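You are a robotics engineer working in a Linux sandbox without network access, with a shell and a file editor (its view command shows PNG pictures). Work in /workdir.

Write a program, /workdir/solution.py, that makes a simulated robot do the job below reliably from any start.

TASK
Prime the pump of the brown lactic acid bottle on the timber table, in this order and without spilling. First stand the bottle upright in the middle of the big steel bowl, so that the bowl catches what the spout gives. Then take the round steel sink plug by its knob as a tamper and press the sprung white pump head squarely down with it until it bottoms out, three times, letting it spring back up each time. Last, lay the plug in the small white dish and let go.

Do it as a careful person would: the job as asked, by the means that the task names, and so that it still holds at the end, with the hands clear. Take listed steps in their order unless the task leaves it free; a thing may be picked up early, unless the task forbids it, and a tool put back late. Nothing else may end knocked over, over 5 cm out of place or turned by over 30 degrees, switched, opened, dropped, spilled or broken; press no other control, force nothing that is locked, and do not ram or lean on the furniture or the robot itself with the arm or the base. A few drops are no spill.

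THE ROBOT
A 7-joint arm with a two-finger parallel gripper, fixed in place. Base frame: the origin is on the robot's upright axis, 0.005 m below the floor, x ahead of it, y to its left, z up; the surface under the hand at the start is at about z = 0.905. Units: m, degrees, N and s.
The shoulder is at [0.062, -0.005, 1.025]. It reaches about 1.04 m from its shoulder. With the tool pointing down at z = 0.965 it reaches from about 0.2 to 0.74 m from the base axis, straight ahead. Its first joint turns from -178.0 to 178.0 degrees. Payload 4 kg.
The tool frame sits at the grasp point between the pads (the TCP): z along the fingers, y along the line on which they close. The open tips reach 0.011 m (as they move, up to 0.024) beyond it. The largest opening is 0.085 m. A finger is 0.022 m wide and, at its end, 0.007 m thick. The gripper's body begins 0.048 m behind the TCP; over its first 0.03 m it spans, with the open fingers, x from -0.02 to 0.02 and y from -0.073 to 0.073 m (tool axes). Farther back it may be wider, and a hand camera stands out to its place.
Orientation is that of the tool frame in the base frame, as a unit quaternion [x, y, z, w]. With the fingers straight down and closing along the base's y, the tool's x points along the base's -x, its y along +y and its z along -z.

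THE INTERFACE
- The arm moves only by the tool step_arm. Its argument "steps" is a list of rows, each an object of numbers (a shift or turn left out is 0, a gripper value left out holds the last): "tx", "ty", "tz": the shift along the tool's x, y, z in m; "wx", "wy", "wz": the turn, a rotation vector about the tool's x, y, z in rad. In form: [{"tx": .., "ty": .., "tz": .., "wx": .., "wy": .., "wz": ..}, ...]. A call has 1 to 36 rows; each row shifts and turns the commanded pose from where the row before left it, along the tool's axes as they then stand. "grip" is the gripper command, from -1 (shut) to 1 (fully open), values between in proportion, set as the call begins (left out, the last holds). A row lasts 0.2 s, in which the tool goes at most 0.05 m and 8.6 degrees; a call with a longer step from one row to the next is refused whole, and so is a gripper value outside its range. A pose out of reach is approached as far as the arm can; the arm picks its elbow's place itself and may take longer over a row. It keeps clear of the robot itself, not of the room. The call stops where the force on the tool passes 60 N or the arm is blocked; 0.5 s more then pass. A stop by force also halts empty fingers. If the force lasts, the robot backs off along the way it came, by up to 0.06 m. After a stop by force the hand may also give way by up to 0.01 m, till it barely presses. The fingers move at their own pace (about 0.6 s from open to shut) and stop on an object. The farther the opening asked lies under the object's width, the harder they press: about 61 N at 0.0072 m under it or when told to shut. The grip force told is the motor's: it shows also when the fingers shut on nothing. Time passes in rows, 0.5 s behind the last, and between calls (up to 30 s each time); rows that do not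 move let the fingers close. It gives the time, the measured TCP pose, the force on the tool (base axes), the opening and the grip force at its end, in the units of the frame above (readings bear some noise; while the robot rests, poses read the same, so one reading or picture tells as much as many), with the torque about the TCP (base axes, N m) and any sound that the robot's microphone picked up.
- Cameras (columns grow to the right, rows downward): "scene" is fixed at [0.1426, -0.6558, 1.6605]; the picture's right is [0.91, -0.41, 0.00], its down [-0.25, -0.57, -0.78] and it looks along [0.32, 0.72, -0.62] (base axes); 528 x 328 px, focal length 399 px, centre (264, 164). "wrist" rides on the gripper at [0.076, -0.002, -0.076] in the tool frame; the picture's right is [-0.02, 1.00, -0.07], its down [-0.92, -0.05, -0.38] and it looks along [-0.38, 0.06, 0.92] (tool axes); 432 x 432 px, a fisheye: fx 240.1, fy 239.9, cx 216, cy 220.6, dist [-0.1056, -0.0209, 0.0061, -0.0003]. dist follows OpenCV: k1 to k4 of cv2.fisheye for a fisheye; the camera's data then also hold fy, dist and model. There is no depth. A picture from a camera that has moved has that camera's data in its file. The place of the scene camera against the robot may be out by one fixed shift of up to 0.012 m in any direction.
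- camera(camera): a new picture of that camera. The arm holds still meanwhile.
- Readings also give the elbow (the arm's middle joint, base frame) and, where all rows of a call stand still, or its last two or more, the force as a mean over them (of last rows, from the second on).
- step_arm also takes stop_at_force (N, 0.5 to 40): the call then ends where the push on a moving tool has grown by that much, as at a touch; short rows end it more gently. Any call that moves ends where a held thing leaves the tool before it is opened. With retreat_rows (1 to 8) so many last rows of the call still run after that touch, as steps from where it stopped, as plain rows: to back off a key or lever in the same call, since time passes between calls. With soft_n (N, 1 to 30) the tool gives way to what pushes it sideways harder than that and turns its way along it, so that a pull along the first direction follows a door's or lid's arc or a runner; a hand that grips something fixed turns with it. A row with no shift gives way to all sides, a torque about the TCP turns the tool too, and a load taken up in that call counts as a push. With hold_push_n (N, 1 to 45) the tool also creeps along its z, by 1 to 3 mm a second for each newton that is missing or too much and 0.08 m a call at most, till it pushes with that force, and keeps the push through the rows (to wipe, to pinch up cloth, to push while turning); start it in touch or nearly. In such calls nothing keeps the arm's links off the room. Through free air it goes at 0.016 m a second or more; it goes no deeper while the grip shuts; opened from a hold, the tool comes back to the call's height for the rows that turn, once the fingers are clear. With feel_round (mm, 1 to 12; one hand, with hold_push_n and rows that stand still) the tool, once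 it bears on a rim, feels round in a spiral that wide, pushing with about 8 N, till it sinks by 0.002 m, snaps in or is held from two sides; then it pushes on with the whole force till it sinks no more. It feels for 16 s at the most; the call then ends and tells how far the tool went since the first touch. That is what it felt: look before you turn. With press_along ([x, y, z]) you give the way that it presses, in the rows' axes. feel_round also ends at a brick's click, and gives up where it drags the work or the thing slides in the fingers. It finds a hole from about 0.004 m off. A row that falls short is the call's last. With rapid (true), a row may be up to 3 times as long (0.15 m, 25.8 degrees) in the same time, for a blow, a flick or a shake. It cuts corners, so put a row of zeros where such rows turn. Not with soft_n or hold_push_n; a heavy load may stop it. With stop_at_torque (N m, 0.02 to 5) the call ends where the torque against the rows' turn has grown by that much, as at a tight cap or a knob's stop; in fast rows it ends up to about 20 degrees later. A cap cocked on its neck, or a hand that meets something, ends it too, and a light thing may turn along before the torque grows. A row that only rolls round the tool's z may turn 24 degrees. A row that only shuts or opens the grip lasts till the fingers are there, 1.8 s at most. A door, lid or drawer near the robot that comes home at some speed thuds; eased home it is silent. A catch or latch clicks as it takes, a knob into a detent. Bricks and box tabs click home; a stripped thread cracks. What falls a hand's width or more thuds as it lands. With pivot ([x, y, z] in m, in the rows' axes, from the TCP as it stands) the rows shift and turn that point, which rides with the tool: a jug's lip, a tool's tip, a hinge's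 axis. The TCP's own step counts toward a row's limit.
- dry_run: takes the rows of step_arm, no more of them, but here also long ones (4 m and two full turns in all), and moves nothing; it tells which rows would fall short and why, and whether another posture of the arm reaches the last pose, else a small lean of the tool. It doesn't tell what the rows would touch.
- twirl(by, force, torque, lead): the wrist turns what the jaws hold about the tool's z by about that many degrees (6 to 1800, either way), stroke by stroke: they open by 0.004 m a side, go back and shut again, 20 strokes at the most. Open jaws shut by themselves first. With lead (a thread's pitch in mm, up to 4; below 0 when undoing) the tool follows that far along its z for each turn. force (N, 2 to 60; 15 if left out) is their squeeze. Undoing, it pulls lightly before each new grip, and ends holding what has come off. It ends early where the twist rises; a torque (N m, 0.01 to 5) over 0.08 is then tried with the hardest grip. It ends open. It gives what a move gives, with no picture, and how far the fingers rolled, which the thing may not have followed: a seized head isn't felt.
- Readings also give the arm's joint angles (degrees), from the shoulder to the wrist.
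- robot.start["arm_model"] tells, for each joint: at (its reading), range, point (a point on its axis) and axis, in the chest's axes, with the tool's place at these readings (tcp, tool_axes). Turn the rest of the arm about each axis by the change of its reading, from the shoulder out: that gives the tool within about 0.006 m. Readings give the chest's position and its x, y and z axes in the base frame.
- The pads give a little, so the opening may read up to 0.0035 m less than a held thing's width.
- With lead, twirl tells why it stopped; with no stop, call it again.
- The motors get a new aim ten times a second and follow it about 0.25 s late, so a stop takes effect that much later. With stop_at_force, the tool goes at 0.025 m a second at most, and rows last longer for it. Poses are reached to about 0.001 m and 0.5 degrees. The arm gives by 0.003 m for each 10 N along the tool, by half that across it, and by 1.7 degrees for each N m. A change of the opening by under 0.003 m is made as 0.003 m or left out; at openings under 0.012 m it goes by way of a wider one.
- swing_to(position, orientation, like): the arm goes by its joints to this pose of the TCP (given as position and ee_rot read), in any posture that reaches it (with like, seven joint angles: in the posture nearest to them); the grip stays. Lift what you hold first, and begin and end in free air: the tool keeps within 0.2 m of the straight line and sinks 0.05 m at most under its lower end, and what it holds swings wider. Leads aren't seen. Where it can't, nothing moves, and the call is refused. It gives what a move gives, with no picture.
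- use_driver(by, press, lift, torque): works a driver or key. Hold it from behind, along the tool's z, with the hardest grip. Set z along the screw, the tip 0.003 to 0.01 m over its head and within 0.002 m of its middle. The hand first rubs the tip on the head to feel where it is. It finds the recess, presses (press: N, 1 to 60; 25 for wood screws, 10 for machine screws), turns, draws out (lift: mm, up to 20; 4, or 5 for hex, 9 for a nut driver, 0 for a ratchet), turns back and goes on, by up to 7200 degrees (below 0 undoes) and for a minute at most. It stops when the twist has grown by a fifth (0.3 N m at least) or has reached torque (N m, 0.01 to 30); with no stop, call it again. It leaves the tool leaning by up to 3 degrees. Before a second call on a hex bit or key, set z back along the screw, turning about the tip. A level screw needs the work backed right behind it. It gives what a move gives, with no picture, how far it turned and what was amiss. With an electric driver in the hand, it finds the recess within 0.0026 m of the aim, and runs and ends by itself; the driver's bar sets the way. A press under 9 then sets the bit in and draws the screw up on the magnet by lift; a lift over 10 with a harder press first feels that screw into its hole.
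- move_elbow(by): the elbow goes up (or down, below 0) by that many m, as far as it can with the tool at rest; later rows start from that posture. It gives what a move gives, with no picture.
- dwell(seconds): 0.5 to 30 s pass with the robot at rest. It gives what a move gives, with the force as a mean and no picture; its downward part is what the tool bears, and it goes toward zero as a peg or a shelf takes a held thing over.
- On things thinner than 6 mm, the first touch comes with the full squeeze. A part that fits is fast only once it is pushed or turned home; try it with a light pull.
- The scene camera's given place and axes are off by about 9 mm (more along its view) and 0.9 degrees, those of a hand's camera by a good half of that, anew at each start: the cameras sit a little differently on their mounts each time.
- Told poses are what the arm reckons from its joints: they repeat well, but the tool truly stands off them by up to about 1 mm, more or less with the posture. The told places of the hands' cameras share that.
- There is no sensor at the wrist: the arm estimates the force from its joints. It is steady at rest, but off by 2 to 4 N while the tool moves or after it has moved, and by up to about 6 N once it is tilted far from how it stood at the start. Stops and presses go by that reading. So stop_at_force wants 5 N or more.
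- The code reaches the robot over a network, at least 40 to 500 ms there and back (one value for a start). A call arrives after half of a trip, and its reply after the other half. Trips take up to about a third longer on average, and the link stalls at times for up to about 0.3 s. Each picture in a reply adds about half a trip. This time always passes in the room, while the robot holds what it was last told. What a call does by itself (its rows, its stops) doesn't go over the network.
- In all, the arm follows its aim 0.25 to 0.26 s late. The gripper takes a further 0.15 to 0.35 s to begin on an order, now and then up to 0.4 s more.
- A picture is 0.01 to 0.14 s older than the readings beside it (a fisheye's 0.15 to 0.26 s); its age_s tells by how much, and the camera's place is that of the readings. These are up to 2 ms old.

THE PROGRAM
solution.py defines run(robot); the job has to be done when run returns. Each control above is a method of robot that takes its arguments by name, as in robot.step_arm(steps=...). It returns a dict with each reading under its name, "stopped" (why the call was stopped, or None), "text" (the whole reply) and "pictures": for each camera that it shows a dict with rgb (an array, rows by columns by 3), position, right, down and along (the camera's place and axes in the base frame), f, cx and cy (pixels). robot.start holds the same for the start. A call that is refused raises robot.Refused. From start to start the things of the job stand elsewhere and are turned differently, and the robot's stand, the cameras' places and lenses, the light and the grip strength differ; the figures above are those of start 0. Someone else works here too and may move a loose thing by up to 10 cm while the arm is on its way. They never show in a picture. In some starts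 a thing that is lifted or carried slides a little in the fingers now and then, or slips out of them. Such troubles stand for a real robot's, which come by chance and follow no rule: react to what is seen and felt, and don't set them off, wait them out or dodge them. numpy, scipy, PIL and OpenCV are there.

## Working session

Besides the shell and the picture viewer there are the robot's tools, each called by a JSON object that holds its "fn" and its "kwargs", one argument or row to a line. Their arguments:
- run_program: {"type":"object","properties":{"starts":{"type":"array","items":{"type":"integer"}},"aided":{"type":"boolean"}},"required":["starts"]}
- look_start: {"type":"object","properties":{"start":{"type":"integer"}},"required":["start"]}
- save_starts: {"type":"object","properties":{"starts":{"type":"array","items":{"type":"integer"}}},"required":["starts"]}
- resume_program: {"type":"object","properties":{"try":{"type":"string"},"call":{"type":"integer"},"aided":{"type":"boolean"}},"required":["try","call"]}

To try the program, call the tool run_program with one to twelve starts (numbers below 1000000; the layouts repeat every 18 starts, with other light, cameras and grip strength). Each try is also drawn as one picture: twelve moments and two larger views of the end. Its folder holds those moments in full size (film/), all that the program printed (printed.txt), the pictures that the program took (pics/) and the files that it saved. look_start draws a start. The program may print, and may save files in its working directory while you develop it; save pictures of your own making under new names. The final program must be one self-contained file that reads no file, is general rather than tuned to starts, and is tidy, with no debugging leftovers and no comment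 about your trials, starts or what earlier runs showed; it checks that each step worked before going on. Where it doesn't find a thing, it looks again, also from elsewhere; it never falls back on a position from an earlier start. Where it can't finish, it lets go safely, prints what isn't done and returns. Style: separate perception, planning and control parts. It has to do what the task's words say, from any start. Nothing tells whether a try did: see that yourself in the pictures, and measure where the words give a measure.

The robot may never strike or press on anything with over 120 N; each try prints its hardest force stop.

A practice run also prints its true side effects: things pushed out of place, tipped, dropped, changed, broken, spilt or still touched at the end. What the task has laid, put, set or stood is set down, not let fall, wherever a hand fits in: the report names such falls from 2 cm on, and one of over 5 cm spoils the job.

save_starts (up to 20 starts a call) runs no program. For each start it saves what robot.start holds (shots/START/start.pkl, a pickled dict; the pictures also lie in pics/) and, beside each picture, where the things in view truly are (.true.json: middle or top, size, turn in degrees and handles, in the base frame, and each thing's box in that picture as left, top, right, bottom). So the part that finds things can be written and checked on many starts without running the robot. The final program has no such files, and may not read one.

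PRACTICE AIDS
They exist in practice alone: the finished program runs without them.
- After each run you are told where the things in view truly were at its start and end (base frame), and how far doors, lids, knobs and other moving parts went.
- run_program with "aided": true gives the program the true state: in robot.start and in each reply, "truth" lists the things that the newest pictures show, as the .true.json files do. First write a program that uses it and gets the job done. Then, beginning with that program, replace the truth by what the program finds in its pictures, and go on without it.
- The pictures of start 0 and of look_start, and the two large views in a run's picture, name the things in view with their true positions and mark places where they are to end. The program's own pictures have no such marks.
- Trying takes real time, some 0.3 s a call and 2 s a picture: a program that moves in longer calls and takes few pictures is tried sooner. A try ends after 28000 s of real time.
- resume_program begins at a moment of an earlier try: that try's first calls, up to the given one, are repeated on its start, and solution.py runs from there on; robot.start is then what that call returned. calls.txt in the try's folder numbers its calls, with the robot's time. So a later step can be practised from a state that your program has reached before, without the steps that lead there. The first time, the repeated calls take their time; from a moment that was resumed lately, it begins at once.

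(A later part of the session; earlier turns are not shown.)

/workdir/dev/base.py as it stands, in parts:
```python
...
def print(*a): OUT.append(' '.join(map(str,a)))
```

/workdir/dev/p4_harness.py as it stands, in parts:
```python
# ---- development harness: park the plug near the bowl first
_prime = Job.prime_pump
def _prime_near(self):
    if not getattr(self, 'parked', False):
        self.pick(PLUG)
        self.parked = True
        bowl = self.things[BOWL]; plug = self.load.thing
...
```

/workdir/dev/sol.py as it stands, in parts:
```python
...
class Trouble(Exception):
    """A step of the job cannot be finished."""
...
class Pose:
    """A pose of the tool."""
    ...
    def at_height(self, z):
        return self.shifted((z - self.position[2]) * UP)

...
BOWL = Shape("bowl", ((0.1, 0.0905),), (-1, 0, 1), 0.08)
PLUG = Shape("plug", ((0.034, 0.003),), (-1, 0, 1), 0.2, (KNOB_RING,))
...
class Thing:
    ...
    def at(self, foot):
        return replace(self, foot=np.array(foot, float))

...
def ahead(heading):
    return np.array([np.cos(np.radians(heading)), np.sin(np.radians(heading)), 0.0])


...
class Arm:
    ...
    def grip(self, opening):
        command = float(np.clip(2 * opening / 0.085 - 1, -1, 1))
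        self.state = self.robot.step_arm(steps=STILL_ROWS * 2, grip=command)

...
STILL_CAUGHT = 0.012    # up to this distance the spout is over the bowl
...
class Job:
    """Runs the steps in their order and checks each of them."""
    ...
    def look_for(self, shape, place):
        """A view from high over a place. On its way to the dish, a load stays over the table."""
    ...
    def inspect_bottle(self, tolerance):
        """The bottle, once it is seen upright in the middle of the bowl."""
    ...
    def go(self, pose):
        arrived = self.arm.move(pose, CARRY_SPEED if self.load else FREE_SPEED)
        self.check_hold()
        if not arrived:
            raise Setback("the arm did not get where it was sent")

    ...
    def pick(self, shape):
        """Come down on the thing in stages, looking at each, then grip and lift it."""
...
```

{"fn": "run_program", "kwargs": {
  "starts": [71,72,74,75,76,77,78,79,80,81,82,83]
}}

```text
start 71: the program ran to its end; ended at 248 s after 138 calls; force stops 0; side effects: none; picture: runs/031_start71/film.png
truly, at the start (base frame, m): lactic acid bottle middle [0.482, -0.147, 0.955], turned -91.0 degrees; kitchen bowl top [0.402, 0.024, 0.9], turned 104.0 degrees; plug middle [0.565, 0.244, 0.909], turned 176.0 degrees; acid pump middle [0.467, -0.147, 1.041], slid to -0.0 (shut 0.0, open 0.013); weighing dish middle [0.404, 0.408, 0.908], turned 94.0 degrees; acid pump collar middle [0.482, -0.147, 0.962], turned -91.0 degrees; mixing bowl middle [0.402, 0.024, 0.941], turned 104.0 degrees; beer goblet middle [0.6, -0.312, 0.971], turned -162.0 degrees; coaster middle [0.6, -0.312, 0.897], turned -72.0 degrees
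truly, at the end (base frame, m): lactic acid bottle middle [0.402, 0.025, 0.959], turned -61.0 degrees; plug middle [0.404, 0.409, 0.93], turned -159.0 degrees; acid pump middle [0.389, 0.018, 1.045], slid to -0.0 (shut 0.0, open 0.013); weighing dish middle [0.404, 0.409, 0.908], turned 94.0 degrees; acid pump collar middle [0.402, 0.025, 0.966], turned -61.0 degrees; mixing bowl middle [0.402, 0.024, 0.941], turned 104.0 degrees
truly, parts that move: acid pump slides from 0 (shut) to 13 (open) mm: -0 at the start, -0 to 13 on the way, -0 at the end; calibration key slides from 0 (shut) to 2 (open) mm: -0 at the start, -0 to -0 on the way, -0 at the end; pH meter switch slides from 0 (shut) to 8 (open) mm: 0 at the start, 0 to 0 on the way, 0 at the end; kitchen scale tare button slides from 0 (shut) to 2 (open) mm: -0 at the start, -0 to -0 on the way, -0 at the end
Done: the bottle is in the bowl, its pump is primed and the plug is in the dish.

start 72: the program ran to its end; ended at 265 s after 138 calls; force stops 0; side effects: none; picture: runs/031_start72/film.png
truly, at the start (base frame, m): lactic acid bottle middle [0.442, -0.272, 0.964], turned -95.0 degrees; kitchen bowl top [0.613, -0.048, 0.909], turned -148.0 degrees; plug middle [0.323, 0.153, 0.918], turned 89.0 degrees; acid pump middle [0.427, -0.27, 1.05], slid to -0.0 (shut 0.0, open 0.013); weighing dish middle [0.61, 0.467, 0.917], turned -13.0 degrees; rinse beaker middle [0.649, 0.302, 0.953], turned -119.0 degrees; calibration key middle [0.706, 0.198, 0.93], slid to -0.0 (shut 0.0, open 0.002)
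truly, at the end (base frame, m): lactic acid bottle middle [0.613, -0.048, 0.968], turned -85.0 degrees; plug middle [0.609, 0.467, 0.937], turned 78.0 degrees; acid pump middle [0.599, -0.049, 1.054], slid to -0.0 (shut 0.0, open 0.013); weighing dish middle [0.609, 0.467, 0.917], turned -12.0 degrees; acid pump collar middle [0.613, -0.048, 0.975], turned -85.0 degrees; mixing bowl middle [0.613, -0.048, 0.95], turned -148.0 degrees; calibration key middle [0.706, 0.198, 0.93], slid to -0.0 (shut 0.0, open 0.002); pH meter middle [0.688, 0.198, 0.917], turned -180.0 degrees; pH meter switch middle [0.734, 0.202, 0.931], slid to 0.0 (shut 0.0, open 0.008); beer goblet middle [0.68, -0.38, 0.98], turned -150.0 degrees; rinse beaker middle [0.649, 0.302, 0.953], turned -119.0 degrees; coaster middle [0.68, -0.38, 0.906], turned -157.0 degrees
truly, parts that move: acid pump slides from 0 (shut) to 13 (open) mm: -0 at the start, -0 to 13 on the way, -0 at the end; calibration key slides from 0 (shut) to 2 (open) mm: -0 at the start, -0 to -0 on the way, -0 at the end; pH meter switch slides from 0 (shut) to 8 (open) mm: 0 at the start, 0 to 0 on the way, 0 at the end; kitchen scale tare button slides from 0 (shut) to 2 (open) mm: -0 at the start, -0 to -0 on the way, -0 at the end
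Done: the bottle is in the bowl, its pump is primed and the plug is in the dish.

start 74: the program ran to its end; ended at 233 s after 159 calls; force stops 0; side effects: none; picture: runs/031_start74/film.png
truly, at the start (base frame, m): lactic acid bottle middle [0.542, -0.161, 0.965], turned -83.0 degrees; kitchen bowl top [0.676, 0.044, 0.909], turned 106.0 degrees; plug middle [0.359, 0.185, 0.919], turned 118.0 degrees; acid pump middle [0.527, -0.163, 1.05], slid to -0.0 (shut 0.0, open 0.013); weighing dish middle [0.404, 0.31, 0.917], turned 145.0 degrees; acid pump collar middle [0.542, -0.161, 0.971], turned -83.0 degrees
truly, at the end (base frame, m): lactic acid bottle middle [0.677, 0.044, 0.969], turned -82.0 degrees; plug middle [0.404, 0.31, 0.939], turned 161.0 degrees; acid pump middle [0.663, 0.042, 1.054], slid to -0.0 (shut 0.0, open 0.013); weighing dish middle [0.404, 0.31, 0.917], turned 145.0 degrees; acid pump collar middle [0.677, 0.044, 0.975], turned -82.0 degrees; mixing bowl middle [0.676, 0.044, 0.951], turned 106.0 degrees; beer goblet middle [0.88, -0.176, 0.98], turned -163.0 degrees; calibration key middle [0.733, 0.356, 0.931], slid to -0.0 (shut 0.0, open 0.002); coaster middle [0.88, -0.176, 0.906], turned -170.0 degrees; pH meter middle [0.722, 0.342, 0.917], turned -128.0 degrees; pH meter switch middle [0.746, 0.381, 0.932], slid to 0.0 (shut 0.0, open 0.008)
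truly, parts that move: acid pump slides from 0 (shut) to 13 (open) mm: -0 at the start, -0 to 13 on the way, -0 at the end; calibration key slides from 0 (shut) to 2 (open) mm: -0 at the start, -0 to -0 on the way, -0 at the end; pH meter switch slides from 0 (shut) to 8 (open) mm: 0 at the start, 0 to 0 on the way, 0 at the end
Trying again: the plug does not show where it was.
Done: the bottle is in the bowl, its pump is primed and the plug is in the dish.

start 75: the program ran to its end; ended at 215 s after 140 calls; force stops 0; side effects: none; picture: runs/031_start75/film.png
truly, at the start (base frame, m): lactic acid bottle middle [0.521, -0.202, 0.95], turned -91.0 degrees; kitchen bowl top [0.398, 0.098, 0.894], turned -93.0 degrees; plug middle [0.437, 0.277, 0.904], turned 16.0 degrees; acid pump middle [0.506, -0.202, 1.035], slid to -0.0 (shut 0.0, open 0.013); weighing dish middle [0.428, 0.382, 0.902], turned 14.0 degrees; mixing bowl middle [0.398, 0.098, 0.936], turned -93.0 degrees; rinse beaker middle [0.613, 0.408, 0.938], turned -162.0 degrees; calibration key middle [0.663, 0.318, 0.916], slid to -0.0 (shut 0.0, open 0.002); pH meter middle [0.645, 0.318, 0.902], turned 180.0 degrees
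truly, at the end (base frame, m): lactic acid bottle middle [0.399, 0.098, 0.954], turned -80.0 degrees; plug middle [0.429, 0.382, 0.923], turned -11.0 degrees; acid pump middle [0.385, 0.096, 1.039], slid to -0.0 (shut 0.0, open 0.013); weighing dish middle [0.429, 0.382, 0.902], turned 16.0 degrees; acid pump collar middle [0.399, 0.098, 0.96], turned -80.0 degrees; mixing bowl middle [0.398, 0.098, 0.936], turned -93.0 degrees
truly, parts that move: acid pump slides from 0 (shut) to 13 (open) mm: -0 at the start, -0 to 13 on the way, -0 at the end; calibration key slides from 0 (shut) to 2 (open) mm: -0 at the start, -0 to -0 on the way, -0 at the end; pH meter switch slides from 0 (shut) to 8 (open) mm: 0 at the start, 0 to 0 on the way, 0 at the end
Done: the bottle is in the bowl, its pump is primed and the plug is in the dish.

start 76: the program ran to its end; ended at 279 s after 161 calls; force stops 0; side effects: none; picture: runs/031_start76/film.png
truly, at the start (base frame, m): lactic acid bottle middle [0.494, -0.192, 0.959], turned -86.0 degrees; kitchen bowl top [0.679, -0.058, 0.903], turned -102.0 degrees; plug middle [0.542, 0.206, 0.913], turned 154.0 degrees; acid pump middle [0.479, -0.193, 1.045], slid to -0.0 (shut 0.0, open 0.013); weighing dish middle [0.41, 0.409, 0.911], turned 93.0 degrees; acid pump collar middle [0.494, -0.192, 0.965], turned -86.0 degrees
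truly, at the end (base frame, m): lactic acid bottle middle [0.68, -0.058, 0.963], turned -85.0 degrees; plug middle [0.411, 0.41, 0.931], turned -179.0 degrees; acid pump middle [0.665, -0.059, 1.049], slid to -0.0 (shut 0.0, open 0.013); weighing dish middle [0.411, 0.41, 0.911], turned 92.0 degrees; acid pump collar middle [0.68, -0.058, 0.969], turned -85.0 degrees; mixing bowl middle [0.679, -0.058, 0.945], turned -102.0 degrees; beer goblet middle [0.78, -0.366, 0.974], turned -178.0 degrees; pH meter switch middle [0.684, 0.286, 0.926], slid to 0.0 (shut 0.0, open 0.008); calibration key middle [0.656, 0.289, 0.925], slid to -0.0 (shut 0.0, open 0.002); pH meter middle [0.638, 0.294, 0.911], turned 164.0 degrees; coaster middle [0.78, -0.366, 0.9], turned 175.0 degrees
truly, parts that move: acid pump slides from 0 (shut) to 13 (open) mm: -0 at the start, -0 to 13 on the way, -0 at the end; calibration key slides from 0 (shut) to 2 (open) mm: -0 at the start, -0 to -0 on the way, -0 at the end; pH meter switch slides from 0 (shut) to 8 (open) mm: 0 at the start, 0 to 0 on the way, 0 at the end; kitchen scale tare button slides from 0 (shut) to 2 (open) mm: -0 at the start, -0 to -0 on the way, -0 at the end
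Trying again: the plug does not show where it was.
Done: the bottle is in the bowl, its pump is primed and the plug is in the dish.

start 77: the program ran to its end; ended at 211 s after 140 calls; force stops 0; side effects: none; picture: runs/031_start77/film.png
truly, at the start (base frame, m): lactic acid bottle middle [0.472, -0.096, 0.966], turned -87.0 degrees; kitchen bowl top [0.437, 0.062, 0.911], turned -73.0 degrees; plug middle [0.5, 0.283, 0.92], turned -65.0 degrees; acid pump middle [0.457, -0.096, 1.052], slid to -0.0 (shut 0.0, open 0.013); weighing dish middle [0.406, 0.602, 0.919], turned -176.0 degrees; rinse beaker middle [0.553, 0.493, 0.955], turned -86.0 degrees; mixing bowl middle [0.437, 0.062, 0.952], turned -73.0 degrees
truly, at the end (base frame, m): lactic acid bottle middle [0.441, 0.062, 0.97], turned -77.0 degrees; plug middle [0.407, 0.603, 0.94], turned -68.0 degrees; acid pump middle [0.427, 0.059, 1.056], slid to -0.0 (shut 0.0, open 0.013); weighing dish middle [0.407, 0.603, 0.919], turned -177.0 degrees; acid pump collar middle [0.441, 0.062, 0.977], turned -77.0 degrees; mixing bowl middle [0.439, 0.062, 0.952], turned -73.0 degrees
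truly, parts that move: acid pump slides from 0 (shut) to 13 (open) mm: -0 at the start, -0 to 13 on the way, -0 at the end; calibration key slides from 0 (shut) to 2 (open) mm: -0 at the start, -0 to -0 on the way, -0 at the end; pH meter switch slides from 0 (shut) to 8 (open) mm: 0 at the start, 0 to 0 on the way, 0 at the end; kitchen scale tare button slides from 0 (shut) to 2 (open) mm: -0 at the start, -0 to -0 on the way, -0 at the end
Done: the bottle is in the bowl, its pump is primed and the plug is in the dish.

start 78: the program ran to its end; ended at 265 s after 156 calls; force stops 0; side effects: none; picture: runs/031_start78/film.png
truly, at the start (base frame, m): lactic acid bottle middle [0.482, -0.164, 0.953], turned -83.0 degrees; kitchen bowl top [0.379, 0.08, 0.897], turned 90.0 degrees; plug middle [0.545, 0.214, 0.907], turned -144.0 degrees; acid pump middle [0.467, -0.166, 1.038], slid to -0.0 (shut 0.0, open 0.013); weighing dish middle [0.423, 0.435, 0.905], turned -84.0 degrees; mixing bowl middle [0.379, 0.08, 0.939], turned 90.0 degrees; acid pump collar middle [0.482, -0.164, 0.959], turned -83.0 degrees
truly, at the end (base frame, m): lactic acid bottle middle [0.381, 0.081, 0.957], turned -73.0 degrees; plug middle [0.424, 0.435, 0.925], turned -143.0 degrees; acid pump middle [0.367, 0.077, 1.042], slid to -0.0 (shut 0.0, open 0.013); weighing dish middle [0.424, 0.435, 0.905], turned -83.0 degrees; acid pump collar middle [0.381, 0.081, 0.963], turned -73.0 degrees; mixing bowl middle [0.382, 0.081, 0.939], turned 90.0 degrees
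truly, parts that move: acid pump slides from 0 (shut) to 13 (open) mm: -0 at the start, -0 to 13 on the way, -0 at the end; calibration key slides from 0 (shut) to 2 (open) mm: -0 at the start, -0 to -0 on the way, -0 at the end; pH meter switch slides from 0 (shut) to 8 (open) mm: 0 at the start, 0 to 0 on the way, 0 at the end; kitchen scale tare button slides from 0 (shut) to 2 (open) mm: -0 at the start, -0 to -0 on the way, -0 at the end
Trying again: the plug does not show where it was.
Done: the bottle is in the bowl, its pump is primed and the plug is in the dish.

start 79: the program ran to its end; ended at 262 s after 142 calls; force stops 0; side effects: none; picture: runs/031_start79/film.png
truly, at the start (base frame, m): lactic acid bottle middle [0.503, -0.129, 0.967], turned -87.0 degrees; kitchen bowl top [0.639, 0.181, 0.911], turned 153.0 degrees; plug middle [0.368, 0.303, 0.921], turned -3.0 degrees; acid pump middle [0.488, -0.13, 1.052], slid to -0.0 (shut 0.0, open 0.013); weighing dish middle [0.423, 0.457, 0.919], turned 82.0 degrees
truly, at the end (base frame, m): lactic acid bottle middle [0.64, 0.182, 0.971], turned -87.0 degrees; plug middle [0.423, 0.458, 0.941], turned 3.0 degrees; acid pump middle [0.625, 0.181, 1.056], slid to -0.0 (shut 0.0, open 0.013); weighing dish middle [0.422, 0.458, 0.919], turned 83.0 degrees; acid pump collar middle [0.64, 0.182, 0.977], turned -87.0 degrees; mixing bowl middle [0.639, 0.181, 0.953], turned 153.0 degrees; calibration key middle [0.645, 0.359, 0.933], slid to -0.0 (shut 0.0, open 0.002); pH meter switch middle [0.67, 0.373, 0.934], slid to 0.0 (shut 0.0, open 0.008); pH meter middle [0.628, 0.353, 0.919], turned -160.0 degrees; rinse beaker middle [0.613, 0.478, 0.955], turned -83.0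 degrees; water beaker middle [0.71, 0.525, 0.955], turned -108.0 degrees; beer goblet middle [0.794, -0.177, 0.982], turned 164.0 degrees
truly, parts that move: acid pump slides from 0 (shut) to 13 (open) mm: -0 at the start, -0 to 13 on the way, -0 at the end; calibration key slides from 0 (shut) to 2 (open) mm: -0 at the start, -0 to -0 on the way, -0 at the end; pH meter switch slides from 0 (shut) to 8 (open) mm: 0 at the start, 0 to 0 on the way, 0 at the end; kitchen scale tare button slides from 0 (shut) to 2 (open) mm: -0 at the start, -0 to -0 on the way, -0 at the end
Done: the bottle is in the bowl, its pump is primed and the plug is in the dish.

start 80: the program ran to its end; ended at 235 s after 141 calls; force stops 0; side effects: none; picture: runs/031_start80/film.png
truly, at the start (base frame, m): lactic acid bottle middle [0.429, -0.216, 0.958], turned -98.0 degrees; kitchen bowl top [0.641, -0.073, 0.902], turned -16.0 degrees; plug middle [0.584, 0.148, 0.912], turned 2.0 degrees; acid pump middle [0.415, -0.215, 1.043], slid to -0.0 (shut 0.0, open 0.013); weighing dish middle [0.471, 0.527, 0.91], turned 55.0 degrees; acid pump collar middle [0.429, -0.216, 0.964], turned -98.0 degrees; mixing bowl middle [0.641, -0.073, 0.944], turned -16.0 degrees
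truly, at the end (base frame, m): lactic acid bottle middle [0.639, -0.073, 0.962], turned -97.0 degrees; plug middle [0.472, 0.528, 0.931], turned 16.0 degrees; acid pump middle [0.624, -0.071, 1.047], slid to -0.0 (shut 0.0, open 0.013); weighing dish middle [0.472, 0.528, 0.91], turned 54.0 degrees; acid pump collar middle [0.639, -0.073, 0.968], turned -97.0 degrees; mixing bowl middle [0.639, -0.073, 0.944], turned -16.0 degrees; beer goblet middle [0.706, -0.304, 0.973], turned -145.0 degrees; coaster middle [0.706, -0.304, 0.899], turned -152.0 degrees; calibration key middle [0.692, 0.239, 0.924], slid to -0.0 (shut 0.0, open 0.002); pH meter middle [0.675, 0.237, 0.91], turned -171.0 degrees; beer goblet middle [0.61, -0.438, 0.973], turned -174.0 degrees
truly, parts that move: acid pump slides from 0 (shut) to 13 (open) mm: -0 at the start, -0 to 13 on the way, -0 at the end; calibration key slides from 0 (shut) to 2 (open) mm: -0 at the start, -0 to -0 on the way, -0 at the end; pH meter switch slides from 0 (shut) to 8 (open) mm: 0 at the start, 0 to 0 on the way, 0 at the end; kitchen scale tare button slides from 0 (shut) to 2 (open) mm: -0 at the start, -0 to -0 on the way, -0 at the end
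Done: the bottle is in the bowl, its pump is primed and the plug is in the dish.

start 81: the program ran to its end; ended at 264 s after 140 calls; force stops 0; side effects: none; picture: runs/031_start81/film.png
truly, at the start (base frame, m): lactic acid bottle middle [0.496, -0.125, 0.953], turned -91.0 degrees; kitchen bowl top [0.447, 0.101, 0.898], turned 52.0 degrees; plug middle [0.642, 0.284, 0.907], turned -51.0 degrees; acid pump middle [0.481, -0.125, 1.039], slid to -0.0 (shut 0.0, open 0.013); weighing dish middle [0.37, 0.388, 0.905], turned -161.0 degrees; acid pump collar middle [0.496, -0.125, 0.96], turned -91.0 degrees; mixing bowl middle [0.447, 0.101, 0.939], turned 52.0 degrees; beer goblet middle [0.577, -0.327, 0.968], turned 136.0 degrees
truly, at the end (base frame, m): lactic acid bottle middle [0.446, 0.101, 0.957], turned -80.0 degrees; plug middle [0.371, 0.388, 0.925], turned -40.0 degrees; acid pump middle [0.432, 0.099, 1.043], slid to -0.0 (shut 0.0, open 0.013); weighing dish middle [0.371, 0.388, 0.905], turned -160.0 degrees; acid pump collar middle [0.446, 0.101, 0.964], turned -80.0 degrees; mixing bowl middle [0.446, 0.101, 0.939], turned 52.0 degrees
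truly, parts that move: acid pump slides from 0 (shut) to 13 (open) mm: -0 at the start, -0 to 13 on the way, -0 at the end; calibration key slides from 0 (shut) to 2 (open) mm: -0 at the start, -0 to -0 on the way, -0 at the end; pH meter switch slides from 0 (shut) to 8 (open) mm: 0 at the start, 0 to 0 on the way, 0 at the end
Done: the bottle is in the bowl, its pump is primed and the plug is in the dish.

start 82: the program ran to its end; ended at 255 s after 140 calls; force stops 0; side effects: none; picture: runs/031_start82/film.png
truly, at the start (base frame, m): lactic acid bottle middle [0.459, -0.24, 0.953], turned -95.0 degrees; kitchen bowl top [0.415, -0.049, 0.898], turned 177.0 degrees; plug middle [0.395, 0.139, 0.907], turned 166.0 degrees; acid pump middle [0.445, -0.239, 1.039], slid to -0.0 (shut 0.0, open 0.013); weighing dish middle [0.464, 0.444, 0.905], turned -92.0 degrees; rinse beaker middle [0.629, 0.422, 0.941], turned -136.0 degrees
truly, at the end (base frame, m): lactic acid bottle middle [0.415, -0.047, 0.957], turned -75.0 degrees; plug middle [0.465, 0.445, 0.926], turned -148.0 degrees; acid pump middle [0.401, -0.051, 1.043], slid to -0.0 (shut 0.0, open 0.013); weighing dish middle [0.465, 0.445, 0.905], turned -92.0 degrees; acid pump collar middle [0.415, -0.047, 0.964], turned -75.0 degrees; mixing bowl middle [0.415, -0.048, 0.939], turned 176.0 degrees
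truly, parts that move: acid pump slides from 0 (shut) to 13 (open) mm: -0 at the start, -0 to 13 on the way, -0 at the end; calibration key slides from 0 (shut) to 2 (open) mm: -0 at the start, -0 to -0 on the way, -0 at the end; pH meter switch slides from 0 (shut) to 8 (open) mm: 0 at the start, 0 to 0 on the way, 0 at the end; kitchen scale tare button slides from 0 (shut) to 2 (open) mm: -0 at the start, -0 to -0 on the way, -0 at the end
Done: the bottle is in the bowl, its pump is primed and the plug is in the dish.

start 83: the program ran to its end; ended at 292 s after 200 calls; force stops 0; side effects: none; picture: runs/031_start83/film.png
truly, at the start (base frame, m): lactic acid bottle middle [0.524, -0.265, 0.961], turned -97.0 degrees; kitchen bowl top [0.661, -0.074, 0.905], turned 46.0 degrees; plug middle [0.402, 0.236, 0.915], turned -87.0 degrees; acid pump middle [0.51, -0.263, 1.046], slid to -0.0 (shut 0.0, open 0.013); weighing dish middle [0.54, 0.36, 0.913], turned -100.0 degrees; mixing bowl middle [0.661, -0.074, 0.947], turned 46.0 degrees; acid pump collar middle [0.524, -0.265, 0.967], turned -97.0 degrees
truly, at the end (base frame, m): lactic acid bottle middle [0.662, -0.074, 0.965], turned -97.0 degrees; plug middle [0.54, 0.36, 0.934], turned -91.0 degrees; acid pump middle [0.647, -0.072, 1.05], slid to -0.0 (shut 0.0, open 0.013); weighing dish middle [0.54, 0.36, 0.913], turned -100.0 degrees; acid pump collar middle [0.662, -0.074, 0.971], turned -97.0 degrees; mixing bowl middle [0.661, -0.074, 0.947], turned 46.0 degrees; calibration key middle [0.707, 0.21, 0.927], slid to -0.0 (shut 0.0, open 0.002); pH meter middle [0.69, 0.202, 0.913], turned -156.0 degrees
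truly, parts that move: acid pump slides from 0 (shut) to 13 (open) mm: -0 at the start, -0 to 13 on the way, -0 at the end; calibration key slides from 0 (shut) to 2 (open) mm: -0 at the start, -0 to -0 on the way, -0 at the end; pH meter switch slides from 0 (shut) to 8 (open) mm: 0 at the start, 0 to 0 on the way, 0 at the end; kitchen scale tare button slides from 0 (shut) to 2 (open) mm: -0 at the start, -0 to -0 on the way, -0 at the end
Trying again: the bottle has slipped from the grip.
Trying again: the plug does not show where it was.
Trying again: the plug has slipped from the grip.
Done: the bottle is in the bowl, its pump is primed and the plug is in the dish.
```

```bash
cd /workdir && python3 dev/slides.py '031'; grep -n -B3 "left the tool" runs/031_start83/out.txt | grep -v PIC | sed -e 's/ q\[[^]]*\]//' -e 's/ J\[[^]]*\]//' | cut -c1-200; echo; grep -H "left the tool" runs/0*/out.txt | sed -e 's/ q\[[^]]*\]//' -e 's/ J\[[^]]*\]//' -e 's/ F\[[^]]*\]//' | cut -c1-170
cat > dev/p5_drop.py <<'EOF'


# ---- development harness: drop the plug over the bowl, then take the bottle out
def _prime_drop(self):
    self.pick(PLUG)
    bottle = self.inspect_bottle(STILL_CAUGHT)
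    plug = self.load.thing
    rng = np.random.default_rng(int(abs(plug.foot[0]) * 1e6))
    r = rng.uniform(0.04, 0.1); a = rng.uniform(90, 180)
    self.go(Pose(bottle.foot + r * ahead(a), self.arm.aim.rotation).at_height(self.arm.aim.position[2]))
    self.load = None
    self.arm.grip(0.05)
    self.arm.grip(0.05)
    def truth():
        t = self.arm.robot.camera(camera="wrist").get("truth")
        print([(x.get('name'), x) for x in t if x.get('name') in ('plug', 'lactic acid bottle', 'mixing bowl')] if isinstance(t, list) else {k: v for k, v in t.items() if k in ('plug', 'lactic acid bottle', 'mixing bowl')})
    self.look_for(BOWL, bottle.foot)
    print('DROP', round(r, 3), round(a)); truth()
    raise Trouble('harness end')
Job.prime_pump = _prime_drop
EOF
cat dev/sol.py dev/p5_drop.py dev/p3_debug.py > solution.py && python3 -c "import solution"
```

```text
71 g 75 bowl 1.7 [20.7] [-0.2, -0.1, -0.1] dish 0.7 [(16, 25)]  
72 g 66 bowl 0.6 [20.8] [0.6, 0.4, 0.4] dish -0.5 [(17, 23)]  
74 g 20 bowl 1.3 [19.9, 19.6, 19.9] [-0.1, -0.7, -0.5] dish 4.3 [(24, 29)]  
75 g 26 bowl 1.3 [20.7, 20.4, 20.1] [0.5, 0.7, 0.5] dish 1.5 [(16, 25)]  
76 g 67 bowl -0.7 [20.7, 20.1] [-0.6, -0.5, -0.5] dish -1.3 [(33, 38)]  
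77 g 36 bowl 1.0 [20.9] [0.7, 0.7, 0.6] dish 0.6 [(28, 37)]  
78 g 42 bowl 0.5 [20.5, 20.0] [-0.3, -0.2, -0.3] dish -1.5 [(16, 25)]  
79 g 39 bowl 0.5 [20.9] [0.4, 0.4, 0.4] dish 0.2 [(32, 37)]  
80 g 39 bowl -0.4 [20.8, 20.4, 20.8, 20.4] [-0.1, -0.2, -0.3] dish 0.3 [(31, 37)]  
81 g 75 bowl 0.9 [20.3, 19.9] [0.3, 0.5, 0.6] dish 7.9 [(32, 40)]  
82 g 84 bowl 0.3 [20.9, 20.5] [-0.2, -0.4, -0.5] dish -0.7 [(33, 42)]  
83 g 44 bowl -0.0 [19.9, 0.0, 19.9, 19.5, 19.9] [-0.7, 1.9, -0.9] dish 5.9 [(29, 34)]  THUD
115-step_ prime_pump/pick t163.0 [0.4798, 0.189, 0.9356] F[-0.96, 0.49, -1.33] o0.0199 g44.1  
116-step_ prime_pump/pick/go t165.0 [0.4794, 0.1889, 0.9652] F[-0.96, 0.0, -1.88] o0.0199 g43.5  
118:step_ prime_pump/inspect_bottle/locate/look_for/travel/rise t167.1 [0.4799, 0.1888, 1.0512] F[-1.0, -0.6, -1.1] o0.0 g33.3 stopped in row 8: the held thing left the tool; th heard:thud

runs/006_start27/out.txt:[0.6382 0.2821 1.0077] [0.6377, 0.2825, 0.969] F [2.0, 0.1, -1.5] 0.0 37.7 stopped in row 5: the held thing left the tool; the commanded pose is 
runs/009_start50/out.txt:step_ lay_plug/set_down_in/locate/travel/go t283.2 [0.295, 0.1683, 1.1212] o0.0 g22.7 stopped in row 18: the held thing left the tool; t heard:th
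runs/030_start41/out.txt:step_ _prime_near/look_for/travel/go t158.2 [0.474, 0.2486, 1.1369] o0.0 g19.8 stopped in row 6: the held thing left the tool; th heard:thud
runs/030_start41/out.txt:step_ _prime_near/prime_pump/inspect_bottle/locate/look_for/travel/rise t185.5 [0.4742, 0.2826, 1.0192] o0.0 g20.3 stopped in row 4: the held thi
runs/030_start42/out.txt:step_ lay_plug/set_down_in/locate/look_for/travel/go t242.0 [0.4118, 0.337, 1.1209] o0.0 g27.4 stopped in row 17: the held thing left the tool; t
runs/031_start83/out.txt:step_ prime_pump/inspect_bottle/locate/look_for/travel/rise t167.1 [0.4799, 0.1888, 1.0512] o0.0 g33.3 stopped in row 8: the held thing left the 
```

{"fn": "run_program", "kwargs": {
  "starts": [71,72,75,77],
  "aided": true
}}

```text
start 71: the program ran to its end; ended at 163 s after 92 calls; force stops 0; side effects: wash sink drain1 plug was dropped, not set down; picture: runs/032_start71/film.png
truly, at the start (base frame, m): lactic acid bottle middle [0.482, -0.147, 0.955], turned -91.0 degrees; kitchen bowl top [0.402, 0.024, 0.9], turned 104.0 degrees; plug middle [0.565, 0.244, 0.909], turned 176.0 degrees; acid pump middle [0.467, -0.147, 1.041], slid to -0.0 (shut 0.0, open 0.013); weighing dish middle [0.404, 0.408, 0.908], turned 94.0 degrees; acid pump collar middle [0.482, -0.147, 0.962], turned -91.0 degrees; mixing bowl middle [0.402, 0.024, 0.941], turned 104.0 degrees; beer goblet middle [0.6, -0.312, 0.971], turned -162.0 degrees; coaster middle [0.6, -0.312, 0.897], turned -72.0 degrees
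truly, at the end (base frame, m): lactic acid bottle middle [0.403, 0.024, 0.959], turned -61.0 degrees; plug middle [0.353, 0.052, 0.932], turned 35.0 degrees; acid pump middle [0.39, 0.017, 1.045], slid to -0.0 (shut 0.0, open 0.013); weighing dish middle [0.404, 0.408, 0.908], turned 94.0 degrees; acid pump collar middle [0.403, 0.024, 0.966], turned -61.0 degrees; mixing bowl middle [0.4, 0.026, 0.941], turned 105.0 degrees
truly, parts that move: acid pump slides from 0 (shut) to 13 (open) mm: -0 at the start, -0 to -0 on the way, -0 at the end; calibration key slides from 0 (shut) to 2 (open) mm: -0 at the start, -0 to -0 on the way, -0 at the end; pH meter switch slides from 0 (shut) to 8 (open) mm: 0 at the start, 0 to 0 on the way, 0 at the end
DROP 0.061 155
[('lactic acid bottle', {'name': 'lactic acid bottle', 'centre': [0.403, 0.024, 0.959], 'size': [0.08, 0.08, 0.119], 'yaw': -61.0, 'tilt': 0, 'foot_top_z': [0.9, 1.019]}), ('plug', {'name': 'plug', 'centre': [0.353, 0.052, 0.932], 'size': [0.068, 0.068, 0.027], 'yaw': 35.0, 'tilt': 99, 'foot_top_z': [0.887, 0.976], 'handles': [[0.346, 0.057, 0.93]]}), ('mixing bowl', {'name': 'mixing bowl', 'centre': [0.4, 0.026, 0.941], 'size': [0.2, 0.2, 0.091], 'yaw': 105.0, 'tilt': 0, 'foot_top_z': [0.896, 0.987]})]
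Stopped: harness end. Not done: 3 of the 3 pump strokes, laying the plug in the dish.

start 72: the program ran to its end; ended at 174 s after 92 calls; force stops 0; side effects: wash sink drain1 plug was dropped, not set down; picture: runs/032_start72/film.png
truly, at the start (base frame, m): lactic acid bottle middle [0.442, -0.272, 0.964], turned -95.0 degrees; kitchen bowl top [0.613, -0.048, 0.909], turned -148.0 degrees; plug middle [0.323, 0.153, 0.918], turned 89.0 degrees; acid pump middle [0.427, -0.27, 1.05], slid to -0.0 (shut 0.0, open 0.013); weighing dish middle [0.61, 0.467, 0.917], turned -13.0 degrees; rinse beaker middle [0.649, 0.302, 0.953], turned -119.0 degrees; calibration key middle [0.706, 0.198, 0.93], slid to -0.0 (shut 0.0, open 0.002)
truly, at the end (base frame, m): lactic acid bottle middle [0.614, -0.049, 0.968], turned -85.0 degrees; plug middle [0.604, 0.006, 0.953], turned 47.0 degrees; acid pump middle [0.599, -0.05, 1.054], slid to -0.0 (shut 0.0, open 0.013); weighing dish middle [0.61, 0.467, 0.917], turned -13.0 degrees; acid pump collar middle [0.614, -0.049, 0.975], turned -85.0 degrees; mixing bowl middle [0.613, -0.048, 0.95], turned -148.0 degrees; calibration key middle [0.706, 0.198, 0.93], slid to -0.0 (shut 0.0, open 0.002); pH meter middle [0.688, 0.198, 0.917], turned -180.0 degrees; beer goblet middle [0.68, -0.38, 0.98], turned -150.0 degrees; rinse beaker middle [0.649, 0.302, 0.953], turned -119.0 degrees; coaster middle [0.68, -0.38, 0.906], turned -157.0 degrees
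truly, parts that move: acid pump slides from 0 (shut) to 13 (open) mm: -0 at the start, -0 to -0 on the way, -0 at the end; calibration key slides from 0 (shut) to 2 (open) mm: -0 at the start, -0 to -0 on the way, -0 at the end; pH meter switch slides from 0 (shut) to 8 (open) mm: 0 at the start, 0 to 0 on the way, 0 at the end
DROP 0.061 103
[('lactic acid bottle', {'name': 'lactic acid bottle', 'centre': [0.614, -0.049, 0.968], 'size': [0.08, 0.08, 0.119], 'yaw': -85.0, 'tilt': 0, 'foot_top_z': [0.909, 1.028]}), ('plug', {'name': 'plug', 'centre': [0.604, 0.006, 0.953], 'size': [0.068, 0.068, 0.027], 'yaw': 47.0, 'tilt': 60, 'foot_top_z': [0.905, 1.001], 'handles': [[0.606, -0.001, 0.957]]}), ('mixing bowl', {'name': 'mixing bowl', 'centre': [0.613, -0.048, 0.95], 'size': [0.2, 0.2, 0.091], 'yaw': -148.0, 'tilt': 0, 'foot_top_z': [0.905, 0.996]})]
Stopped: harness end. Not done: 3 of the 3 pump strokes, laying the plug in the dish.

start 75: the program ran to its end; ended at 170 s after 114 calls; force stops 0; side effects: wash sink drain1 plug was dropped, not set down; picture: runs/032_start75/film.png
truly, at the start (base frame, m): lactic acid bottle middle [0.521, -0.202, 0.95], turned -91.0 degrees; kitchen bowl top [0.398, 0.098, 0.894], turned -93.0 degrees; plug middle [0.437, 0.277, 0.904], turned 16.0 degrees; acid pump middle [0.506, -0.202, 1.035], slid to -0.0 (shut 0.0, open 0.013); weighing dish middle [0.428, 0.382, 0.902], turned 14.0 degrees; mixing bowl middle [0.398, 0.098, 0.936], turned -93.0 degrees; rinse beaker middle [0.613, 0.408, 0.938], turned -162.0 degrees; calibration key middle [0.663, 0.318, 0.916], slid to -0.0 (shut 0.0, open 0.002); pH meter middle [0.645, 0.318, 0.902], turned 180.0 degrees
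truly, at the end (base frame, m): lactic acid bottle middle [0.399, 0.098, 0.954], turned -83.0 degrees; plug middle [0.374, 0.162, 0.989], turned -37.0 degrees; acid pump middle [0.384, 0.096, 1.039], slid to -0.0 (shut 0.0, open 0.013); weighing dish middle [0.428, 0.382, 0.902], turned 14.0 degrees; acid pump collar middle [0.399, 0.098, 0.96], turned -83.0 degrees; mixing bowl middle [0.398, 0.098, 0.936], turned -93.0 degrees
truly, parts that move: acid pump slides from 0 (shut) to 13 (open) mm: -0 at the start, -0 to -0 on the way, -0 at the end; calibration key slides from 0 (shut) to 2 (open) mm: -0 at the start, -0 to -0 on the way, -0 at the end; pH meter switch slides from 0 (shut) to 8 (open) mm: 0 at the start, 0 to 0 on the way, 0 at the end
Trying again: the bottle has slipped from the grip.
DROP 0.06 114
[('lactic acid bottle', {'name': 'lactic acid bottle', 'centre': [0.399, 0.098, 0.954], 'size': [0.08, 0.08, 0.119], 'yaw': -83.0, 'tilt': 0, 'foot_top_z': [0.894, 1.013]}), ('plug', {'name': 'plug', 'centre': [0.374, 0.162, 0.989], 'size': [0.068, 0.068, 0.027], 'yaw': -37.0, 'tilt': 16, 'foot_top_z': [0.964, 1.015], 'handles': [[0.375, 0.159, 0.998]]}), ('mixing bowl', {'name': 'mixing bowl', 'centre': [0.398, 0.098, 0.936], 'size': [0.2, 0.2, 0.091], 'yaw': -93.0, 'tilt': 0, 'foot_top_z': [0.89, 0.981]})]
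Stopped: harness end. Not done: 3 of the 3 pump strokes, laying the plug in the dish.

start 77: the program ran to its end; ended at 133 s after 92 calls; force stops 0; side effects: wash sink drain1 plug on the floor; wash sink drain1 plug was dropped, not set down; picture: runs/032_start77/film.png
truly, at the start (base frame, m): lactic acid bottle middle [0.472, -0.096, 0.966], turned -87.0 degrees; kitchen bowl top [0.437, 0.062, 0.911], turned -73.0 degrees; plug middle [0.5, 0.283, 0.92], turned -65.0 degrees; acid pump middle [0.457, -0.096, 1.052], slid to -0.0 (shut 0.0, open 0.013); weighing dish middle [0.406, 0.602, 0.919], turned -176.0 degrees; rinse beaker middle [0.553, 0.493, 0.955], turned -86.0 degrees; mixing bowl middle [0.437, 0.062, 0.952], turned -73.0 degrees
truly, at the end (base frame, m): lactic acid bottle middle [0.438, 0.062, 0.97], turned -87.0 degrees; acid pump middle [0.424, 0.061, 1.056], slid to -0.0 (shut 0.0, open 0.013); weighing dish middle [0.406, 0.602, 0.919], turned -176.0 degrees; acid pump collar middle [0.438, 0.062, 0.977], turned -87.0 degrees; mixing bowl middle [0.437, 0.062, 0.952], turned -73.0 degrees
truly, parts that move: acid pump slides from 0 (shut) to 13 (open) mm: -0 at the start, -0 to -0 on the way, -0 at the end; calibration key slides from 0 (shut) to 2 (open) mm: -0 at the start, -0 to -0 on the way, -0 at the end; pH meter switch slides from 0 (shut) to 8 (open) mm: 0 at the start, 0 to 0 on the way, 0 at the end
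DROP 0.1 147
[('lactic acid bottle', {'name': 'lactic acid bottle', 'centre': [0.438, 0.062, 0.97], 'size': [0.08, 0.08, 0.119], 'yaw': -87.0, 'tilt': 0, 'foot_top_z': [0.911, 1.03]}), ('plug', {'name': 'plug', 'centre': [0.693, 0.234, 0.02], 'size': [0.068, 0.068, 0.027], 'yaw': -124.0, 'tilt': 0, 'foot_top_z': [0.007, 0.034], 'handles': [[0.693, 0.234, 0.029]]}), ('mixing bowl', {'name': 'mixing bowl', 'centre': [0.437, 0.062, 0.952], 'size': [0.2, 0.2, 0.091], 'yaw': -73.0, 'tilt': 0, 'foot_top_z': [0.907, 0.998]})]
Stopped: harness end. Not done: 3 of the 3 pump strokes, laying the plug in the dish.
```

```bash
cd /workdir && grep -l "bottle has sl" runs/0[0-9][0-9]_*/printed.txt | while read f; do d=$(dirname $f); [ -f $d/out.txt ] && { echo == $d; grep -n -B2 -m1 "put_back" $d/out.txt | grep -v PIC | sed -e 's/ q\[[^]]*\]//' -e 's/ J\[[^]]*\]//' -e 's/ F\[[^]]*\]//' | cut -c1-150; }; done; sed -n 28,44p runs/031_start83/out.txt | sed -e 's/ q\[[^]]*\]//' -e 's/ J\[[^]]*\]//' -e 's/ bowl\[.*dish\[[^]]*\]//' | cut -c1-170
python3 - <<'EOF'
s=open('/workdir/dev/p5_drop.py').read()
s=s.replace("def _prime_drop(self):\n","_prime = Job.prime_pump\ndef _prime_drop(self):\n    if getattr(self,'dropped',0): return _prime(self)\n    self.dropped=1\n").replace("    raise Trouble('harness end')\n","    self.things[PLUG] = plug.at([*(bottle.foot + r * ahead(a))[:2], self.table])\n")
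open('/workdir/dev/p5_drop.py','w').write(s)
EOF
cat dev/sol.py dev/p5_drop.py dev/p3_debug.py > solution.py && python3 -c "import solution"
```

```text
== runs/014_start63
40-step_ stand_bottle/pick t68.5 [0.4928, -0.1246, 1.0208] o0.0352 g48.3  
41-step_ stand_bottle/pick/go t70.5 [0.4924, -0.1246, 1.0514] o0.0307 g48.0  
== runs/031_start83
40-step_ stand_bottle/pick t65.7 [0.5211, -0.2648, 1.0299] o0.0357 g43.4  
41-step_ stand_bottle/pick/go t67.7 [0.5207, -0.2645, 1.0601] o0.0313 g43.9  
== runs/032_start75
step_ stand_bottle/pick/swing t50.1 [0.482, -0.2458, 1.1817] F[-0.24, 1.05, -2.13] o0.0853 g0.1  
step_ stand_bottle/pick t51.9 [0.482, -0.2458, 1.1817] F[-0.33, 1.0, -2.15] o0.0699 g0.1  
dry every row is in reach
step_ stand_bottle/pick/travel/go t54.2 [0.5203, -0.2647, 1.121] F[-0.23, -1.11, -0.52] o0.0699 g0.1  
step_ stand_bottle/pick/go t56.0 [0.5193, -0.2643, 1.1193] F[-0.68, 0.33, -0.39] o0.0699 g0.0  
PIC 12 stand_bottle/pick/recheck/look bottle[0.5239, -0.2653, 0.9007]
step_ stand_bottle/pick/creep t58.9 [0.5204, -0.2648, 1.0793] F[-0.61, -0.16, -1.11] o0.0699 g0.0  
PIC 13 stand_bottle/pick/recheck/look bottle[0.5246, -0.2656, 0.9007]
step_ stand_bottle/pick/creep t61.2 [0.5205, -0.2648, 1.0546] F[0.65, -1.37, -0.99] o0.0699 g0.1  
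PIC 14 stand_bottle/pick/recheck/look bottle[0.5245, -0.2654, 0.9007]
step_ stand_bottle/pick/creep t63.6 [0.5212, -0.2644, 1.0297] F[-0.53, -1.63, -1.58] o0.0699 g0.0  
PIC 15 stand_bottle/pick/recheck/look bottle[0.5244, -0.2656, 0.9007]
step_ stand_bottle/pick t65.7 [0.5211, -0.2648, 1.0299] F[-0.47, -1.9, -1.4] o0.0357 g43.4  
step_ stand_bottle/pick/go t67.7 [0.5207, -0.2645, 1.0601] F[-0.75, 0.2, -2.48] o0.0313 g43.9  
PIC 16 stand_bottle/pick/free_hand/put_back/look bottle[0.5243, -0.2655, 0.9007] load[-41.3, 0.0, 122.4] slide -0.0
step_ stand_bottle/pick/free_hand/let_go t70.0 [0.521, -0.2642, 1.0597] F[-0.83, 0.17, -2.52] o0.0699 g0.1  
step_ stand_bottle/pick/free_hand/let_go t72.2 [0.5204, -0.2644, 1.1195] F[-0.89, -0.29, -1.11] o0.0699 g0.0  
```

{"fn": "run_program", "kwargs": {
  "starts": [71,75],
  "aided": true
}}

```text
start 71: the program ran to its end; ended at 203 s after 125 calls; force stops 0; side effects: wash sink drain1 plug was dropped, not set down; picture: runs/033_start71/film.png
truly, at the start (base frame, m): lactic acid bottle middle [0.482, -0.147, 0.955], turned -91.0 degrees; kitchen bowl top [0.402, 0.024, 0.9], turned 104.0 degrees; plug middle [0.565, 0.244, 0.909], turned 176.0 degrees; acid pump middle [0.467, -0.147, 1.041], slid to -0.0 (shut 0.0, open 0.013); weighing dish middle [0.404, 0.408, 0.908], turned 94.0 degrees; acid pump collar middle [0.482, -0.147, 0.962], turned -91.0 degrees; mixing bowl middle [0.402, 0.024, 0.941], turned 104.0 degrees; beer goblet middle [0.6, -0.312, 0.971], turned -162.0 degrees; coaster middle [0.6, -0.312, 0.897], turned -72.0 degrees
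truly, at the end (base frame, m): lactic acid bottle middle [0.402, 0.024, 0.959], turned -60.0 degrees; plug middle [0.38, 0.072, 0.935], turned -152.0 degrees; acid pump middle [0.389, 0.017, 1.045], slid to -0.0 (shut 0.0, open 0.013); weighing dish middle [0.404, 0.408, 0.908], turned 94.0 degrees; acid pump collar middle [0.402, 0.024, 0.966], turned -60.0 degrees; mixing bowl middle [0.401, 0.026, 0.941], turned 104.0 degrees
truly, parts that move: acid pump slides from 0 (shut) to 13 (open) mm: -0 at the start, -0 to -0 on the way, -0 at the end; calibration key slides from 0 (shut) to 2 (open) mm: -0 at the start, -0 to -0 on the way, -0 at the end; pH meter switch slides from 0 (shut) to 8 (open) mm: 0 at the start, 0 to 0 on the way, 0 at the end
DROP 0.046 127
[('lactic acid bottle', {'name': 'lactic acid bottle', 'centre': [0.402, 0.024, 0.959], 'size': [0.08, 0.08, 0.119], 'yaw': -60.0, 'tilt': 0, 'foot_top_z': [0.9, 1.019]}), ('plug', {'name': 'plug', 'centre': [0.38, 0.072, 0.935], 'size': [0.068, 0.068, 0.027], 'yaw': -152.0, 'tilt': 90, 'foot_top_z': [0.887, 0.982], 'handles': [[0.376, 0.08, 0.934]]}), ('mixing bowl', {'name': 'mixing bowl', 'centre': [0.401, 0.026, 0.941], 'size': [0.2, 0.2, 0.091], 'yaw': 104.0, 'tilt': 0, 'foot_top_z': [0.896, 0.987]})]
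Stopped: the plug could not be found again. Not done: 3 of the 3 pump strokes, laying the plug in the dish.

start 75: the program ran to its end; ended at 265 s after 177 calls; force stops 0; side effects: none; picture: runs/033_start75/film.png
truly, at the start (base frame, m): lactic acid bottle middle [0.521, -0.202, 0.95], turned -91.0 degrees; kitchen bowl top [0.398, 0.098, 0.894], turned -93.0 degrees; plug middle [0.437, 0.277, 0.904], turned 16.0 degrees; acid pump middle [0.506, -0.202, 1.035], slid to -0.0 (shut 0.0, open 0.013); weighing dish middle [0.428, 0.382, 0.902], turned 14.0 degrees; mixing bowl middle [0.398, 0.098, 0.936], turned -93.0 degrees; rinse beaker middle [0.613, 0.408, 0.938], turned -162.0 degrees; calibration key middle [0.663, 0.318, 0.916], slid to -0.0 (shut 0.0, open 0.002); pH meter middle [0.645, 0.318, 0.902], turned 180.0 degrees
truly, at the end (base frame, m): lactic acid bottle middle [0.396, 0.098, 0.954], turned -72.0 degrees; plug middle [0.428, 0.383, 0.924], turned 145.0 degrees; acid pump middle [0.382, 0.094, 1.039], slid to -0.0 (shut 0.0, open 0.013); weighing dish middle [0.428, 0.382, 0.902], turned 14.0 degrees; acid pump collar middle [0.396, 0.098, 0.96], turned -72.0 degrees; mixing bowl middle [0.398, 0.098, 0.936], turned -93.0 degrees
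truly, parts that move: acid pump slides from 0 (shut) to 13 (open) mm: -0 at the start, -0 to 13 on the way, -0 at the end; calibration key slides from 0 (shut) to 2 (open) mm: -0 at the start, -0 to -0 on the way, -0 at the end; pH meter switch slides from 0 (shut) to 8 (open) mm: 0 at the start, 0 to 0 on the way, 0 at the end
Trying again: the bottle has slipped from the grip.
Trying again: the plug does not show where it was.
Done: the bottle is in the bowl, its pump is primed and the plug is in the dish.
```

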